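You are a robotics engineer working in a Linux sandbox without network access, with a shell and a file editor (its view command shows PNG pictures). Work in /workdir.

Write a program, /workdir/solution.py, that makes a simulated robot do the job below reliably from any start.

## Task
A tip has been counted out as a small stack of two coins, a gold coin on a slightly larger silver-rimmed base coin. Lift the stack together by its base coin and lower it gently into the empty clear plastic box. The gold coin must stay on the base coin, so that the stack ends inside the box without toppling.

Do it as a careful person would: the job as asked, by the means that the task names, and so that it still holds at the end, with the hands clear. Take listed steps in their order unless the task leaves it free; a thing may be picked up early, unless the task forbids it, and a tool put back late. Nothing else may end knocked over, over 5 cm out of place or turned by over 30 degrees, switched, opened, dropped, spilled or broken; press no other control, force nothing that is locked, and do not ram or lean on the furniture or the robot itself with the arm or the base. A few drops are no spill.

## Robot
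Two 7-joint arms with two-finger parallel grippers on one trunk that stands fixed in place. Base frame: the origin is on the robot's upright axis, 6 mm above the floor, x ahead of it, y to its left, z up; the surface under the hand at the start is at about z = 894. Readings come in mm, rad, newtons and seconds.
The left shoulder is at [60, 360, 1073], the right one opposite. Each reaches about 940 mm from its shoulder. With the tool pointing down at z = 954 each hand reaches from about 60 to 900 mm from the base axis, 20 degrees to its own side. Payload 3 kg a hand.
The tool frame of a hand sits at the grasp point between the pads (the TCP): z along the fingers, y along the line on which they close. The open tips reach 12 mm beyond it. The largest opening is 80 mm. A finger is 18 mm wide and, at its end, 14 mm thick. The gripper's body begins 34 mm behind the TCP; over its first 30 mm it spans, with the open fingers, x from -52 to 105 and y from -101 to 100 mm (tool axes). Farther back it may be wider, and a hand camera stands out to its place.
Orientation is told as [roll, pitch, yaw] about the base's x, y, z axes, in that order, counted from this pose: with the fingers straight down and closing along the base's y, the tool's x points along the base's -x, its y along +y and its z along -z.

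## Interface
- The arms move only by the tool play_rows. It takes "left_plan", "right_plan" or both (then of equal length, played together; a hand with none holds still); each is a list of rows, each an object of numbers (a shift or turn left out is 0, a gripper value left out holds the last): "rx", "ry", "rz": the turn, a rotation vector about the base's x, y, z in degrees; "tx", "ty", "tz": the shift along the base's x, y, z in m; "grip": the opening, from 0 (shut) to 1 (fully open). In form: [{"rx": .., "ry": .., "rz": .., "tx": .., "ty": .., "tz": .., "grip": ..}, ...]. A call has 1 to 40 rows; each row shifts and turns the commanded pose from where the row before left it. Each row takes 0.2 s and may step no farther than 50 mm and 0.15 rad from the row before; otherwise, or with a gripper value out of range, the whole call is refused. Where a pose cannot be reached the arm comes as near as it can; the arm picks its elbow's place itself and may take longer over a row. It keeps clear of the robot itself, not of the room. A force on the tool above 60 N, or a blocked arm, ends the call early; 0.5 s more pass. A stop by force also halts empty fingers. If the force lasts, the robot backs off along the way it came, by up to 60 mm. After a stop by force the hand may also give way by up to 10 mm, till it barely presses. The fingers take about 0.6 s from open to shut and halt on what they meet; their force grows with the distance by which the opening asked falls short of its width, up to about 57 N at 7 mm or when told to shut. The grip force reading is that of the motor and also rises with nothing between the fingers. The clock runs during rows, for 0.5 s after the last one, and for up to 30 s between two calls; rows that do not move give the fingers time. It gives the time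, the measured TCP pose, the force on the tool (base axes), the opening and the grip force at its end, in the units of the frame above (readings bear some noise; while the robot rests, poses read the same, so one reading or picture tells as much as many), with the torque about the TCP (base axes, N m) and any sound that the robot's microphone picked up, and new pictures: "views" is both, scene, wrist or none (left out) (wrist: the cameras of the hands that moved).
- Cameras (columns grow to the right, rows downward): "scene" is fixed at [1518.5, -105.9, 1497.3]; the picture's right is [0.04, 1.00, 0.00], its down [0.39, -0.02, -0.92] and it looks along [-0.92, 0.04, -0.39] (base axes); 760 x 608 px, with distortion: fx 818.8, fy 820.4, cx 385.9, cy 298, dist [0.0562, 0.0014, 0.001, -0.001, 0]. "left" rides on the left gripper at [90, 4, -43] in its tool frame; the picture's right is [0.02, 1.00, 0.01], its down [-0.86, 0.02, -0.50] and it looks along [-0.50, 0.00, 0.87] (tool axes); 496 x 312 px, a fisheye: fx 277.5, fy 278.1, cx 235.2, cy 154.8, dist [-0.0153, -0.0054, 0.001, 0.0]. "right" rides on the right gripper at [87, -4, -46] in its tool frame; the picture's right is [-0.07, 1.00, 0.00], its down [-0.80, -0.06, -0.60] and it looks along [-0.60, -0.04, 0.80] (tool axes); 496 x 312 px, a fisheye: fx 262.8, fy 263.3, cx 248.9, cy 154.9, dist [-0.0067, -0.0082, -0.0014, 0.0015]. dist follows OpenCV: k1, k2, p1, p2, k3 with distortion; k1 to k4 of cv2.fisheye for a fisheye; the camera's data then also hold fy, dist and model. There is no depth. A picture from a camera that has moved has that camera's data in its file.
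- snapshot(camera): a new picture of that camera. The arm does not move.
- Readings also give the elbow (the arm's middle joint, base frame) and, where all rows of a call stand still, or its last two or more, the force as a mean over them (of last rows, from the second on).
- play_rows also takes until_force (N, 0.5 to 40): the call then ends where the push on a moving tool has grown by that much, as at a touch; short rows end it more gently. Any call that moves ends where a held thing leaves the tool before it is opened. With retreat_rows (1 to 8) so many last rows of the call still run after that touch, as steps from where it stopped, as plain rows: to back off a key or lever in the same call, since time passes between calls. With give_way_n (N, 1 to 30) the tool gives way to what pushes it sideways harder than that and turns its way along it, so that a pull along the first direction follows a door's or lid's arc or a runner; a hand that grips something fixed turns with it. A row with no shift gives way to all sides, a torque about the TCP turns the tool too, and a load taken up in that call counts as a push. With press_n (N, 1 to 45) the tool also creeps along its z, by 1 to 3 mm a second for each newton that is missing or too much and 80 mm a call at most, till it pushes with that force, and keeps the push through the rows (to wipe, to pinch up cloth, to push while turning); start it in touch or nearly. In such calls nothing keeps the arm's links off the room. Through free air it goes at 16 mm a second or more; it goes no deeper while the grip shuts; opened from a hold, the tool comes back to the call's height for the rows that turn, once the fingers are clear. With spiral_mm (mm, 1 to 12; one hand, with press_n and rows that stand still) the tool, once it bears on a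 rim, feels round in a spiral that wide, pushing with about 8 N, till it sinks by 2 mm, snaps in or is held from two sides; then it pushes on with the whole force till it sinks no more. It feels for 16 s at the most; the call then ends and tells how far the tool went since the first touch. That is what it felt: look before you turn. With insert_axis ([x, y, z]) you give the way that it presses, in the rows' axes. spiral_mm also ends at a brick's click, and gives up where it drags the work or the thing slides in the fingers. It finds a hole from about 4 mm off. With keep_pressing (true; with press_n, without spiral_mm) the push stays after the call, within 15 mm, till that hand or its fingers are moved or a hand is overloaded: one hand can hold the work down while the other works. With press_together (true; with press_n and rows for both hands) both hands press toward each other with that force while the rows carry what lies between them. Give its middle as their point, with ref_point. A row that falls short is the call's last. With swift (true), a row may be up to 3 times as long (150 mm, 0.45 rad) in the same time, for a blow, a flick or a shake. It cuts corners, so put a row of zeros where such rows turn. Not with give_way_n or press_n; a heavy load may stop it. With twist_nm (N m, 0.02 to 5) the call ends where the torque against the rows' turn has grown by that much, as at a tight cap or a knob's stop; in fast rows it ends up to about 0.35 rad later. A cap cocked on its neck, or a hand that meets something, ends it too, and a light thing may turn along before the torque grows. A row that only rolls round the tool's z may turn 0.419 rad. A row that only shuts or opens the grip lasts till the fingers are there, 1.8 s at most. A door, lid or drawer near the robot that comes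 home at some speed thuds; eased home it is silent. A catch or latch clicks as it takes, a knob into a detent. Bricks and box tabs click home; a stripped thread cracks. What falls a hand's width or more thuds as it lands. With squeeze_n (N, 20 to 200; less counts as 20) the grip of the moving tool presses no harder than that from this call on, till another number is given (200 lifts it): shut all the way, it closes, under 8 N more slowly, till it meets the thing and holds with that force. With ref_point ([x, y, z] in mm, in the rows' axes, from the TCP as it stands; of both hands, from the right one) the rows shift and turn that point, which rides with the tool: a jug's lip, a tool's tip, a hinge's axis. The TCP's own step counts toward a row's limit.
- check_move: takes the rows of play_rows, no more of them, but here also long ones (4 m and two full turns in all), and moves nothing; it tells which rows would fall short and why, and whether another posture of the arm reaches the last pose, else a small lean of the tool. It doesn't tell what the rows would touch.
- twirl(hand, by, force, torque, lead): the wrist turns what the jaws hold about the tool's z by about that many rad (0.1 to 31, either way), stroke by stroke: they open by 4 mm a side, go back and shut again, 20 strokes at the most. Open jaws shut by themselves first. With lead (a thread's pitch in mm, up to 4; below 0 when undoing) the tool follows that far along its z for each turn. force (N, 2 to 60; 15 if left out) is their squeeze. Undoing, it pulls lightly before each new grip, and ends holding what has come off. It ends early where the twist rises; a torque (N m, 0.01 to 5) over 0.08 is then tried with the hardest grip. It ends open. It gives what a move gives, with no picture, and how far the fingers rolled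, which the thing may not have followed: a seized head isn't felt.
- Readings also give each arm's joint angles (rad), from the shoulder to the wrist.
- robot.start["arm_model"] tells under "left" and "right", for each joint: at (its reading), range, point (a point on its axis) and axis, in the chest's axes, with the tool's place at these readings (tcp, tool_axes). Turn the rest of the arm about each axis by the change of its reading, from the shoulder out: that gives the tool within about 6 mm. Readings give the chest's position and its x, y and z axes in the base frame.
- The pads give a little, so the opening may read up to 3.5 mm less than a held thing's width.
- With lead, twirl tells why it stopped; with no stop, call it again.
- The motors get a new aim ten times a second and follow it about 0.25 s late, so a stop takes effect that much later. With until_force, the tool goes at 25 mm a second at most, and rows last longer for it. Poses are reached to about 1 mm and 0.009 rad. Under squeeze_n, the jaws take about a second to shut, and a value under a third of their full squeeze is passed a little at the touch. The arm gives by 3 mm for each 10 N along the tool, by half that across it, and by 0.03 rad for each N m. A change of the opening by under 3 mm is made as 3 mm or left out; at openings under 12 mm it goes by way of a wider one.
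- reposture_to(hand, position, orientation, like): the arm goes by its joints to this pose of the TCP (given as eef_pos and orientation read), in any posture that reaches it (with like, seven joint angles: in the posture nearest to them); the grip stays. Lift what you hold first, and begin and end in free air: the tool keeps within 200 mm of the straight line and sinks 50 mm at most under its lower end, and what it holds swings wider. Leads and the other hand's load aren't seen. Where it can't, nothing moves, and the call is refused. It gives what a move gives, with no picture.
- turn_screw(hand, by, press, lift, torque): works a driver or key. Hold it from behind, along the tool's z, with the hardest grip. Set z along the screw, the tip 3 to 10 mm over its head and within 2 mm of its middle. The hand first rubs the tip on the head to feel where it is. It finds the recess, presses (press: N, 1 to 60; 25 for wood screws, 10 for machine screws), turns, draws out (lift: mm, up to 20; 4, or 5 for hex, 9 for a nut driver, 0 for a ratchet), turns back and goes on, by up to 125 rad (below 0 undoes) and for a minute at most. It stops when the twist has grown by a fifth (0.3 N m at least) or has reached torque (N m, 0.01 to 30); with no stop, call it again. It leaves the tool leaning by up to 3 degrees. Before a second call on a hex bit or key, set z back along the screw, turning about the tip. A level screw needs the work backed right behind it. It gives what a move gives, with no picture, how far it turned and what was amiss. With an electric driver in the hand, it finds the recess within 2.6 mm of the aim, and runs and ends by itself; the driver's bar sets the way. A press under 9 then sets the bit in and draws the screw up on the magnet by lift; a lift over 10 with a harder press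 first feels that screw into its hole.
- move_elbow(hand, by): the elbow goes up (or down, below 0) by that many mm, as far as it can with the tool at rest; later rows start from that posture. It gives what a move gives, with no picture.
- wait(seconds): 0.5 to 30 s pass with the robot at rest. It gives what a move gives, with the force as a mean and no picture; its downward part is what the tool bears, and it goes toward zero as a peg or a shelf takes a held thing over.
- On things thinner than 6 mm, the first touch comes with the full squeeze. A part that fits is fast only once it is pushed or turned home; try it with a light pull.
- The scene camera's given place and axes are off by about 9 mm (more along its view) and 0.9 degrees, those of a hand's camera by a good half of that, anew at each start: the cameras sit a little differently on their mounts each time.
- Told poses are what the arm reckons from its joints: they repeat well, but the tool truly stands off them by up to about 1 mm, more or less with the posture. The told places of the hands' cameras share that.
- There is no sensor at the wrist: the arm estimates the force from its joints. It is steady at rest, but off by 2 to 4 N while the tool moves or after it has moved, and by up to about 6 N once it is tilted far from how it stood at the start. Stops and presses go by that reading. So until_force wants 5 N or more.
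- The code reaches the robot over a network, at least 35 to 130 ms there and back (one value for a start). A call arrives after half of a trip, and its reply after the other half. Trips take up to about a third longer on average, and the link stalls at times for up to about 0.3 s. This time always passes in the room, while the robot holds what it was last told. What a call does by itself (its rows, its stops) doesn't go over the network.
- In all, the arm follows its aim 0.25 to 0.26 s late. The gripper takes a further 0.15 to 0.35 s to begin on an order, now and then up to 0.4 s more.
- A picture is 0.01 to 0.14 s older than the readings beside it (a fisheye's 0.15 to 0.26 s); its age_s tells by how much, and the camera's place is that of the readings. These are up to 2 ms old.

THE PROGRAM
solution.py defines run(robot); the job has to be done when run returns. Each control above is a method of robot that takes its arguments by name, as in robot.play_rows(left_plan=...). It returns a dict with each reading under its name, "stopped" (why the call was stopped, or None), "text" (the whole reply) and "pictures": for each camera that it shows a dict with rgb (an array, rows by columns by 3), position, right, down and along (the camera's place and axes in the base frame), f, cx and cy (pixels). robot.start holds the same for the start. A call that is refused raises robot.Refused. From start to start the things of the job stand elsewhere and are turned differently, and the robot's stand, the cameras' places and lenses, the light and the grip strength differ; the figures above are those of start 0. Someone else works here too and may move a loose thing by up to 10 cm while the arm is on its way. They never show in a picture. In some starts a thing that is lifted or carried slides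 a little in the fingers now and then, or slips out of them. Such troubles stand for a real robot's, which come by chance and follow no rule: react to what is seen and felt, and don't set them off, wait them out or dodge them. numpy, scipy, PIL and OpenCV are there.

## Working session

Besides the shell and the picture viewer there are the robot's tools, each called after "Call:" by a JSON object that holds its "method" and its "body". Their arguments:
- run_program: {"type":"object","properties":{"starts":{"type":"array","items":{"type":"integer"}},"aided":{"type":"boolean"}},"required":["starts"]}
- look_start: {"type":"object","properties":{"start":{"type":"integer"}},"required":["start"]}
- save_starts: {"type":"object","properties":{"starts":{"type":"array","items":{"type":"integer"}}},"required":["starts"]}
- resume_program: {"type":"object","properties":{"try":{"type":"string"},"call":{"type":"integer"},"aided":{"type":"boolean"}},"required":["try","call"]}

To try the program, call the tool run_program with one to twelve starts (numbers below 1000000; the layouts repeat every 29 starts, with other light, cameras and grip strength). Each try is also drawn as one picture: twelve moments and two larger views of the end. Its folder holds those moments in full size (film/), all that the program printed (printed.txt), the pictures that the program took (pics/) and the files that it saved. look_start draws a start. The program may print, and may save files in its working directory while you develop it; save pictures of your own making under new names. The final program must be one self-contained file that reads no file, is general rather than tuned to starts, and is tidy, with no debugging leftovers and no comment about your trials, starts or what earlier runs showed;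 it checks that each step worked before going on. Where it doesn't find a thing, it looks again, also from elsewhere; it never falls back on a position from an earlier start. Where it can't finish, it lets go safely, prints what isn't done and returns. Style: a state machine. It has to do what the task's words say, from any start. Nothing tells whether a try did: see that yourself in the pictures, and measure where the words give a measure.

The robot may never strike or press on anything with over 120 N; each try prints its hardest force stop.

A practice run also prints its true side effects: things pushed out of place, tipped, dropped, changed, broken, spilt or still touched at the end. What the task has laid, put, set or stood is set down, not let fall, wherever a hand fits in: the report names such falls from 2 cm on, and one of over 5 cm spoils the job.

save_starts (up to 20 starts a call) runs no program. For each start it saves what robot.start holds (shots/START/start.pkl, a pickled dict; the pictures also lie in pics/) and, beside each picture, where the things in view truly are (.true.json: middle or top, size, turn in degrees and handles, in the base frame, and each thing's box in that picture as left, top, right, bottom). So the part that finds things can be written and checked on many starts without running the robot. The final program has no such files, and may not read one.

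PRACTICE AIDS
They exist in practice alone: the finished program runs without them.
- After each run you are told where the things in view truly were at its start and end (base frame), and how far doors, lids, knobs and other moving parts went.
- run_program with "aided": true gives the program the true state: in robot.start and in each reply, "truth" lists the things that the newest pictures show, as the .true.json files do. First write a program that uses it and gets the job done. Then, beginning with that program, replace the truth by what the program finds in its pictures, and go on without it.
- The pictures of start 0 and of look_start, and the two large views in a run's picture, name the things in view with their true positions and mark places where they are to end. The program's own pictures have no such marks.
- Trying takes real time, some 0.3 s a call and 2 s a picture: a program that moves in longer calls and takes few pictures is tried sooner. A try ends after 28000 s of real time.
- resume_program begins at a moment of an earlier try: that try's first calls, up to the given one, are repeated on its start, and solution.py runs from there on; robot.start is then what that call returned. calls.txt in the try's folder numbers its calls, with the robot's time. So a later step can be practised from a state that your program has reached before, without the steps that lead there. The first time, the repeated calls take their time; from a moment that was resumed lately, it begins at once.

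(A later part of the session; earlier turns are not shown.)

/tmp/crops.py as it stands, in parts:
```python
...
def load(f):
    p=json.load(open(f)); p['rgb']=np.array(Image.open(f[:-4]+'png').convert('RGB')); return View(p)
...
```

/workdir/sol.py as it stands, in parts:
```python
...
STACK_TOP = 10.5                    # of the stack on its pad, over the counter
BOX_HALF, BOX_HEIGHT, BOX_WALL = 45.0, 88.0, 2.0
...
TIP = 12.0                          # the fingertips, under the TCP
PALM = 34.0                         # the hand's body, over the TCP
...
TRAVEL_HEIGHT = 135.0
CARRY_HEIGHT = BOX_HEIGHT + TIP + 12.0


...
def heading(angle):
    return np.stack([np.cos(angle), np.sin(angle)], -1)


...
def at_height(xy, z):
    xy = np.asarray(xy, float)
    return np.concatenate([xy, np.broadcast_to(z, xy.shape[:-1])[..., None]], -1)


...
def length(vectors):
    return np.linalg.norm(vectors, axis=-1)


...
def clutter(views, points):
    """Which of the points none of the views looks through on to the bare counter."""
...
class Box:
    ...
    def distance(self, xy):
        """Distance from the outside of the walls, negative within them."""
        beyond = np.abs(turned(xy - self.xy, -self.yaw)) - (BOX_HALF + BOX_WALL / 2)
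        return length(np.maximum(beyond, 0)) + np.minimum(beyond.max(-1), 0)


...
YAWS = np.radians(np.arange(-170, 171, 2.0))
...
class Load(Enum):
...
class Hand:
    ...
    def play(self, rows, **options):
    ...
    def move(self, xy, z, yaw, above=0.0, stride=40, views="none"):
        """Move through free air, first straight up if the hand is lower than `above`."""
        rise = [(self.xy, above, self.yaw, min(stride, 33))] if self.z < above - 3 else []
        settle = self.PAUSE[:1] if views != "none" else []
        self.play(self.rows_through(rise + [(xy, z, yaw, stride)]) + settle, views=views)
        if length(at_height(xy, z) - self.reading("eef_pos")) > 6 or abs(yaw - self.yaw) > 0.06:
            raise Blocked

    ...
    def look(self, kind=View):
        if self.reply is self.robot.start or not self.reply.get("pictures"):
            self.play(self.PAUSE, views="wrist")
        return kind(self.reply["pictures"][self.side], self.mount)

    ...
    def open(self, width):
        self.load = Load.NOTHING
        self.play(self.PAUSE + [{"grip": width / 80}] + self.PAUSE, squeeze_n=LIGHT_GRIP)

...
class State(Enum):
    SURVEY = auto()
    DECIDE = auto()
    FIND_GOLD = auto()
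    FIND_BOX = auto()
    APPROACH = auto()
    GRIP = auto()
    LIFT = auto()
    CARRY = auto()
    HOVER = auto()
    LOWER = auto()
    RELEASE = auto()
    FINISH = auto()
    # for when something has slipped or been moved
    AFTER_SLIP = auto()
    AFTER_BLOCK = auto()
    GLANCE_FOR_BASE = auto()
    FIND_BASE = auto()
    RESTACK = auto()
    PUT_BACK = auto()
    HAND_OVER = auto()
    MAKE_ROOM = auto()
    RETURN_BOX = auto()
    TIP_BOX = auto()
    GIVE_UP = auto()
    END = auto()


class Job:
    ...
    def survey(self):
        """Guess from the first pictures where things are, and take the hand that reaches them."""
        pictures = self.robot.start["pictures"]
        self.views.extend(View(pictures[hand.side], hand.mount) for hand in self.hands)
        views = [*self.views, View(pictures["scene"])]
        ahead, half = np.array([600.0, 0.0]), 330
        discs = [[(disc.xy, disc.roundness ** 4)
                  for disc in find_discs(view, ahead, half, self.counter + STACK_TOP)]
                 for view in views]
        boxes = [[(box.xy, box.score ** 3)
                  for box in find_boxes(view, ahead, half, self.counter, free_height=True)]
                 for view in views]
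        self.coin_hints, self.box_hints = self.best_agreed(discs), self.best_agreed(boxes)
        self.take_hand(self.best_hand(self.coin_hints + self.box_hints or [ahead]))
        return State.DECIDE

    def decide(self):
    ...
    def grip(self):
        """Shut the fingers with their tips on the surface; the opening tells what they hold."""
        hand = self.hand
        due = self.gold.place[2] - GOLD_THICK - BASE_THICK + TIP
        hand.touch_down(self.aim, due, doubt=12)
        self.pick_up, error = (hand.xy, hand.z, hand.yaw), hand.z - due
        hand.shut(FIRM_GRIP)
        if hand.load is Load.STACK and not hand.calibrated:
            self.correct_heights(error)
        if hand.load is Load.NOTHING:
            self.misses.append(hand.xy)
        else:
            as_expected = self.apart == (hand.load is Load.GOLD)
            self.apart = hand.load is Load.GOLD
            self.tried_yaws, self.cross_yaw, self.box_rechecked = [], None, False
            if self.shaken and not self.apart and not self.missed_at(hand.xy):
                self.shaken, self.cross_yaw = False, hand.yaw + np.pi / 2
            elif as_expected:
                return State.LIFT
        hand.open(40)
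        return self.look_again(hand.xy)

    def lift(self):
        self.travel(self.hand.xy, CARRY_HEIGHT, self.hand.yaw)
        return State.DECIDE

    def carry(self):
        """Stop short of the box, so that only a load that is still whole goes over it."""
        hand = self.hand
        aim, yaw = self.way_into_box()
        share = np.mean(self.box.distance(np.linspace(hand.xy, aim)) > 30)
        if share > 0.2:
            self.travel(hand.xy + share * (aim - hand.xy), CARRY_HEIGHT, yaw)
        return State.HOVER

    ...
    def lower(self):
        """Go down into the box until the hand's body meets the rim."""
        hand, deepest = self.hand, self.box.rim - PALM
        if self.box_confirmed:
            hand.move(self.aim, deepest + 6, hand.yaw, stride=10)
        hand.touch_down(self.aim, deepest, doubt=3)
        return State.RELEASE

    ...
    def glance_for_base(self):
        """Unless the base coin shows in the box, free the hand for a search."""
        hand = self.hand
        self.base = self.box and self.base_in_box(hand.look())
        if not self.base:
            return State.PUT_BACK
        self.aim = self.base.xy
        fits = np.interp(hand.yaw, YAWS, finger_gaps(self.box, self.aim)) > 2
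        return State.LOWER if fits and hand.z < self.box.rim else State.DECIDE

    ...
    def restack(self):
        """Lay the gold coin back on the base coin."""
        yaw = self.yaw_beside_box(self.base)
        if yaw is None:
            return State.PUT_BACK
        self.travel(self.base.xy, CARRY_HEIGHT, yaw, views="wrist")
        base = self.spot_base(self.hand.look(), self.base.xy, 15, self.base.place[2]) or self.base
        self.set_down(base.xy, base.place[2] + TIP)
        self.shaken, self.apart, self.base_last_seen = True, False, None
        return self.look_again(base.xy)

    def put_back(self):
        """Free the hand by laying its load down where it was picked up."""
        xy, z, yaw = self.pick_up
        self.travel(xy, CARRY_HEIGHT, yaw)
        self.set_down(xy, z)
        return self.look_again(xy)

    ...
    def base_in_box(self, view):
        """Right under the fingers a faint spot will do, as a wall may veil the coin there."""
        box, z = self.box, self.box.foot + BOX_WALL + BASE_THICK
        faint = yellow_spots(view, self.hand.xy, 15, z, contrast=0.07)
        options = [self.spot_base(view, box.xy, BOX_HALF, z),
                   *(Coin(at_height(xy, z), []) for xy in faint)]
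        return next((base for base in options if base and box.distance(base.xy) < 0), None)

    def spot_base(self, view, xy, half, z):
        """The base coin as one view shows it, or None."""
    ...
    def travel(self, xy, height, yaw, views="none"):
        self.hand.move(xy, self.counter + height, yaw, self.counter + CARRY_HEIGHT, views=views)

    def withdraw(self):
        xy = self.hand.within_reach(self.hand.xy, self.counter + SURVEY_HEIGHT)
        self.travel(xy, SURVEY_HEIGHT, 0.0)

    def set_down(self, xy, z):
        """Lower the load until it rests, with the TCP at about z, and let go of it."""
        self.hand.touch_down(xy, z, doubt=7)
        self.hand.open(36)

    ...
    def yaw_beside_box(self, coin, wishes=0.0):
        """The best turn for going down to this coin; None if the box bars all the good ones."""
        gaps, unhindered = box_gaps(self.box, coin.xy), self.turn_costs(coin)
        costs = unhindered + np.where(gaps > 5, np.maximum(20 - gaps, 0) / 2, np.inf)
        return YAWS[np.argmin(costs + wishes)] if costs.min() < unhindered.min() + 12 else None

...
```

View /tmp/a274.png

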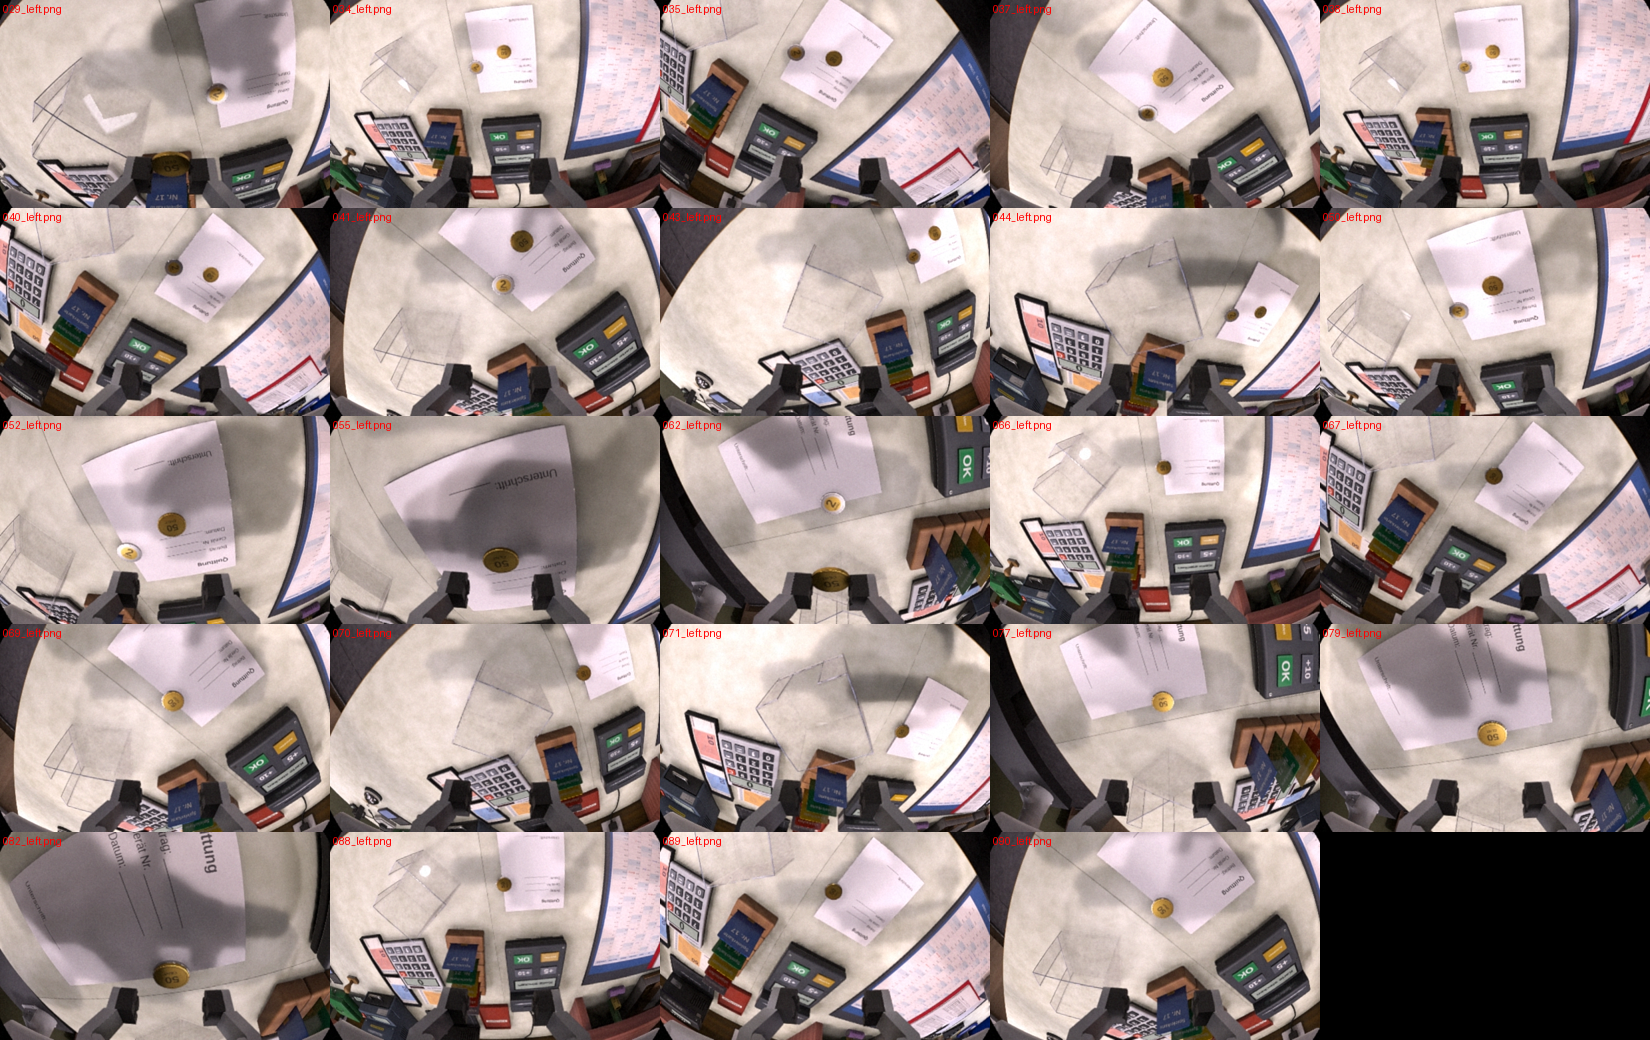

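```bash
cd /workdir && for r in 083_start261 084_start269 085_start274; do echo $r; cut -c1-600 runs/$r/printed.txt; done; python3 - <<'E'
import glob,pickle,collections
L=[l for f in glob.glob('runs/086_*/fall.pkl') for l in pickle.load(open(f,'rb'))]
print(collections.Counter(l['after'] for l in L))
E
```

```text
083_start261
{'name': 'two euro coin', 'centre': [584.0, -182.0, 898.0], 'size': [26.0, 26.0, 2.0], 'yaw': -88.0, 'tilt': 0, 'foot_top_z': [897.0, 899.0]}
{'name': 'fifty cent coin', 'centre': [584.0, -182.0, 900.0], 'size': [24.0, 24.0, 2.0], 'yaw': -150.0, 'tilt': 180, 'foot_top_z': [899.0, 902.0]}
084_start269
{'name': 'two euro coin', 'centre': [551.0, -181.0, 907.0], 'size': [26.0, 26.0, 2.0], 'yaw': -101.0, 'tilt': 0, 'foot_top_z': [906.0, 908.0]}
{'name': 'fifty cent coin', 'centre': [528.0, -205.0, 907.0], 'size': [24.0, 24.0, 2.0], 'yaw': 16.0, 'tilt': 180, 'foot_top_z': [906.0, 908.0]}
085_start274
{'name': 'two euro coin', 'centre': [722.0, -23.0, 909.0], 'size': [26.0, 26.0, 2.0], 'yaw': 53.0, 'tilt': 180, 'foot_top_z': [908.0, 910.0]}
{'name': 'fifty cent coin', 'centre': [722.0, -23.0, 911.0], 'size': [24.0, 24.0, 2.0], 'yaw': -176.0, 'tilt': 0, 'foot_top_z': [910.0, 912.0]}
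Counter({(0, 0): 96, (0, 1): 61, (0, 2): 7, (0, 6): 2, (0, 5): 1, (0, 7): 1, (0, 3): 1})
```

View /tmp/a275.png

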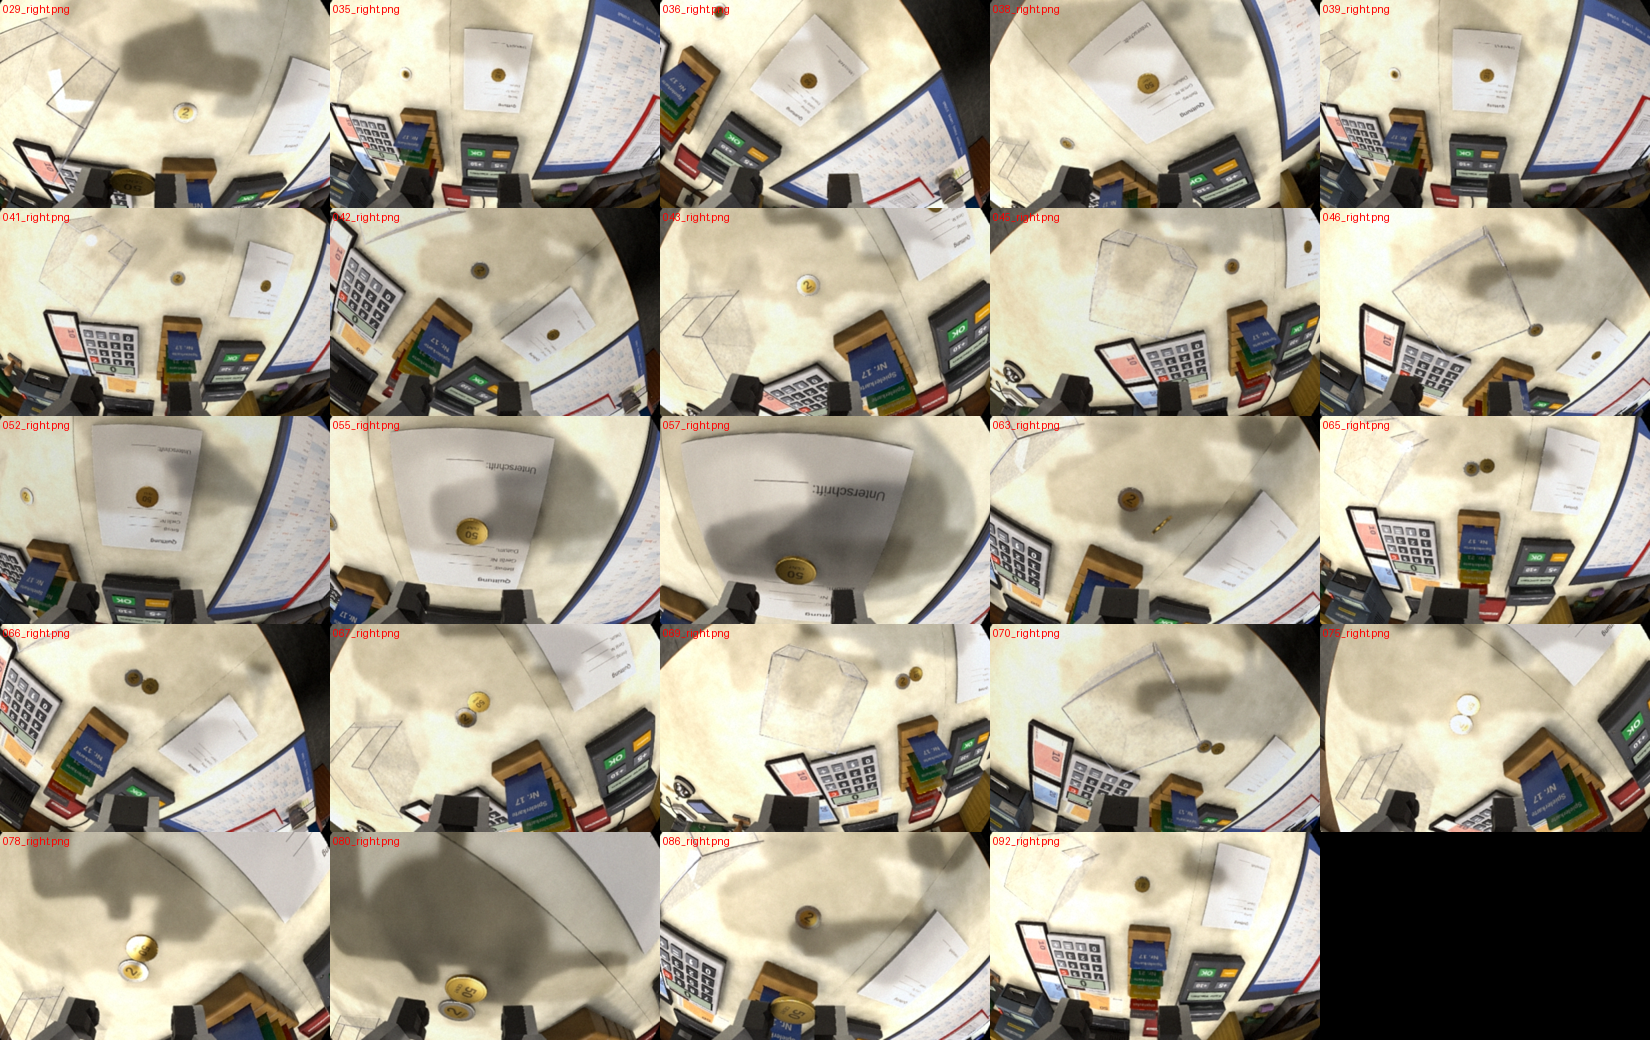

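View /tmp/a261.png

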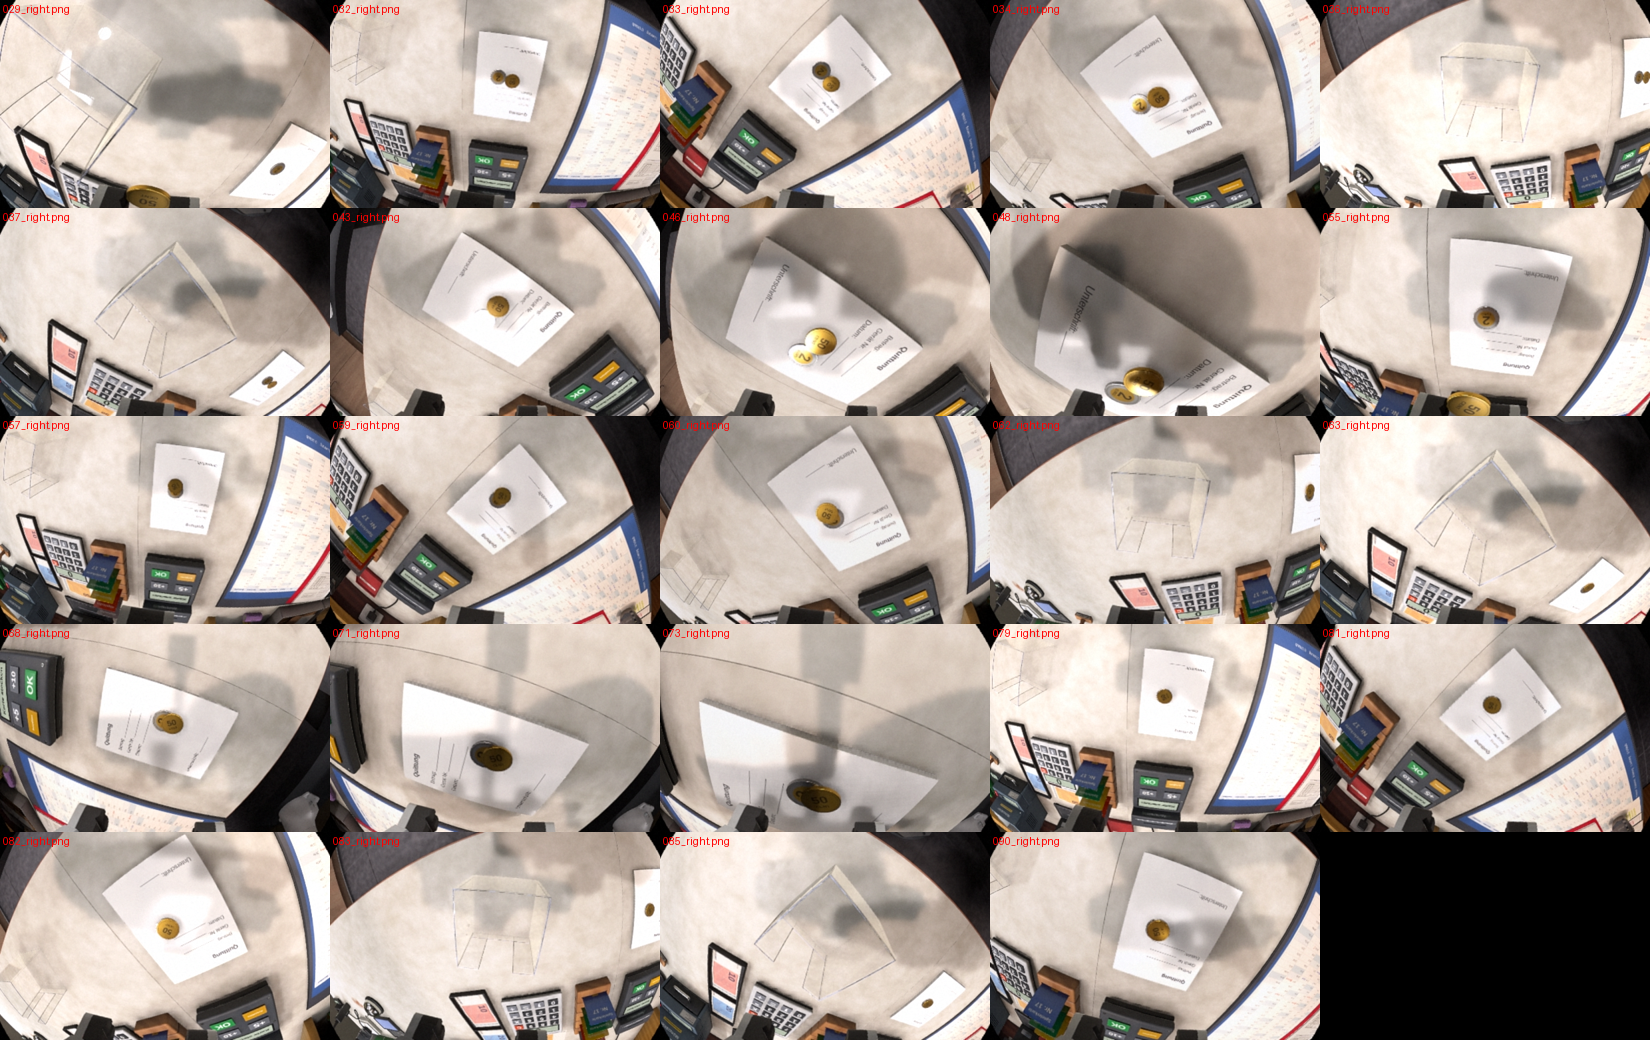

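```bash
cd /workdir && grep -n "def clutter" -A22 src/b_view.py; python3 - <<'E'
import glob,pickle,numpy as np,os
np.set_printoptions(precision=0,suppress=True)
seen=set();n=0
for f in sorted(glob.glob('runs/0[3-7]*/log.pkl'),reverse=True):
    s=f.split('start')[1].split('/')[0]
    if s in seen: continue
    p=open(os.path.dirname(f)+'/printed.txt').read().strip().split('\n')[-1]
    seen.add(s);n+=1
    import re
    if re.search(r'H[CHb]',p) or re.search(r'Ag',p): print(f.split('/')[1],p[:70])
print(n)
E
```

```text
162:def clutter(views, points):
163-    """Which of the points none of the views looks through on to the bare counter."""
164-    free = np.zeros(points.shape[:-1], bool)
165-    for view in views:
166-        pixels = view.project(points)
167-        free |= view.shows(pixels) & (view.sample(view.bare, pixels) > 0.5)
168-    return ~free
046_start3007 SgbAGUCHCHLRgb[tip_box]gebF
033_start143 SgbAGUCHbCHLRgbF
45
```

```bash
cd /workdir && grep -n "def bare" -B2 -A16 src/b_view.py; python3 - <<'E'
import glob,pickle,numpy as np,os
out=[]
for f in sorted(glob.glob('runs/0[4-7]*/log.pkl')):
    for k,a,r in pickle.load(open(f,'rb')):
        if k=='after' and a=='lower' and r['box'] and r['w']>20: out.append(r['pos'][2]-(r['box'][0][3]+88-34))
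print(len(out),np.percentile(out,[0,2,10,50,90,98,100]).round(1), np.sort(out)[-8:].round(1))
E
```

```text
130-
131-    @cached_property
132:    def bare(self):
133-        """1 where the picture is as light and as pale as the counter, else 0."""
134-        tones = blurred(self.tones, 1.5)
135-        light = tones[..., 0] > np.percentile(tones[..., 0], 65)
136-        change = tones - np.median(tones[light], 0)
137-        pale = (change[..., 0] > -0.6) & (length(change[..., 1:]) < 0.2)
138-        return cv2.erode(pale.astype(np.float32), np.ones((3, 3)))
139-
140-    @cached_property
141-    def line_maps(self):
142-        return thin_lines(self.rgb)
143-
144-    def line_strength(self, pixels, directions):
145-        """How much the picture looks like a thin line along the given pixel directions."""
146-        turn = np.round(bearing(directions) * LINE_TURNS / np.pi) % LINE_TURNS
147-        stacked = pixels.copy()
148-        stacked[..., 1] += turn * len(self.rgb)
27 [-3.3 -3.3 -3.1 -2.1 -1.2  2.4  5.9] [-1.8 -1.7 -1.7 -1.5 -1.4 -1.  -0.7  5.9]
```

```bash
cd /workdir && python3 - <<'E'
def sub(path, pairs):
    s=open(path).read()
    for a,b in pairs:
        assert s.count(a)==1,(a,s.count(a))
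        s=s.replace(a,b)
    open(path,'w').write(s)
sub('src/a_head.py',[("CARRY_HEIGHT = BOX_HEIGHT + TIP + 12.0\n",
"CARRY_HEIGHT = BOX_HEIGHT + TIP + 12.0      # the fingers clear the box\nLOW_HEIGHT = BOX_HEIGHT - PALM + 12.0       # only the hand's body clears it\n")])
sub('src/g_job.py',[
("    LIFT = auto()\n    CARRY = auto()\n","    CARRY = auto()\n"),
("                return State.LIFT\n","                return State.DECIDE\n"),
('''    def lift(self):
        self.travel(self.hand.xy, CARRY_HEIGHT, self.hand.yaw)
        return State.DECIDE

    def carry(self):
        """Stop short of the box, so that only a load that is still whole goes over it."""
''','''    def carry(self):
        """Lift the load and stop short of the box: only one that is still whole goes over it."""
'''),
('''        if share > 0.2:
            self.travel(hand.xy + share''','''        if share > 0.2 or hand.z < self.box.rim:
            self.travel(hand.xy + share'''),
("deepest + 6, hand.yaw, stride=10)","deepest + 3, hand.yaw, stride=14)"),
('''        """Unless the base coin shows in the box, free the hand for a search."""
        hand = self.hand
        self.base = self.box and self.base_in_box(hand.look())
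        if not self.base:
            return State.PUT_BACK
''','''        """Unless the base coin shows in the box or along the way, free the hand for a search."""
        hand, view = self.hand, self.hand.look()
        midway = (hand.xy + self.pick_up[0]) / 2
        self.base = self.box and (self.base_in_box(view) or self.spot_base(
            view, midway, length(midway - hand.xy) + 40, self.counter + STACK_TOP / 2))
        if not self.base:
            return State.PUT_BACK
'''),
('''        """Lay the gold coin back on the base coin."""
        yaw = self.yaw_beside_box(self.base)
        if yaw is None:
            return State.PUT_BACK
        self.travel(self.base.xy, CARRY_HEIGHT, yaw, views="wrist")
        base = self.spot_base(self.hand.look(), self.base.xy, 15, self.base.place[2]) or self.base
''','''        """Lay the gold coin back on the base coin. A mere glimpse of that has to be borne out."""
        hand, glimpsed = self.hand, len(self.base.sightings) == 1
        yaw = self.yaw_beside_box(self.base, wishes=2 * np.abs(YAWS - hand.yaw))
        if yaw is None:
            return State.PUT_BACK
        self.carry_low(self.base.xy, yaw, views="wrist")
        base = self.spot_base(hand.look(), self.base.xy, 15, self.base.place[2]) or self.base
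        if glimpsed and base is self.base:
            return State.PUT_BACK
'''),
('''        self.travel(xy, CARRY_HEIGHT, yaw)
        self.set_down(xy, z)
''','''        self.carry_low(xy, yaw)
        self.set_down(xy, z)
'''),
('''        self.travel(xy, CARRY_HEIGHT, yaw)
        self.set_down(xy, self.counter''','''        self.carry_low(xy, yaw)
        self.set_down(xy, self.counter'''),
('''    def withdraw(self):
''','''    def carry_low(self, xy, yaw, views="none"):
        """Keep the load near the counter, unless something may stand in the fingers' way."""
        hand = self.hand
        swept = np.linspace(hand.xy, xy, 20)[:, None] + 45 * heading(np.arange(12) * np.pi / 6)
        free = (self.last_box.distance(swept).min() > 0
                and not clutter(self.views, at_height(swept, self.counter + LOW_HEIGHT)).any())
        z = self.counter + (LOW_HEIGHT if free else CARRY_HEIGHT)
        hand.move(xy, z, yaw, above=z, views=views)

    def withdraw(self):
'''),
])
E
cat > inj_slip.py <<'E'
def inject(job, log):
    """practice only: hold weakly and long, to get slips to recover from"""
    import random
    rnd = random.Random(int(job.robot.start['left_eef_pos'][0] * 10))
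    carry = job.carry; left = [3]
    def f():
        h = job.hand
        if not left[0] or h.load is not Load.STACK: return carry()
        left[0] -= 1; n = left[0]; left[0] = 0
        home = h.xy; way = np.linspace(h.xy, job.box.xy, 100); far = way[job.box.distance(way) > 30][-1]
        h.play([{'tx': 0.}], squeeze_n=21)
        for k in range(7): job.travel((far, home)[k % 2], CARRY_HEIGHT, h.yaw)
        left[0] = n
        return State.PUT_BACK if n else carry()
    job.carry = f
    low = job.carry_low
    def g(*a, **k):
        try: low(*a, **k)
        finally: print('z%.0f' % (job.hand.z - job.counter), end=' ')
    job.carry_low = g
E
sh dev.sh inj_slip.py; awk 'length>100' sol.py
```

```text
SgbA[after_block]g[after_block]g[after_block]g[after_block]g[after_block]g[after_block]g[after_block]g[after_block]g[after_block]g[after_block]g[after_block]g[after_block]g[after_block]g[after_block]g[after_block]g[after_block]g[after_block]g[after_block]g[after_block]g[after_block]g[after_block]g[after_block]g
ran out of replies
```

```bash
cd /workdir && sed -i 's/hand.move(xy, z, yaw, above=z, views=views)/hand.move(xy, z, yaw, above=z, stride=22, views=views)/' src/g_job.py && sh build.sh && cat sol.py harness.py inj_slip.py > solution.py && python3 -c "import solution"
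```

```text
(no output)
```

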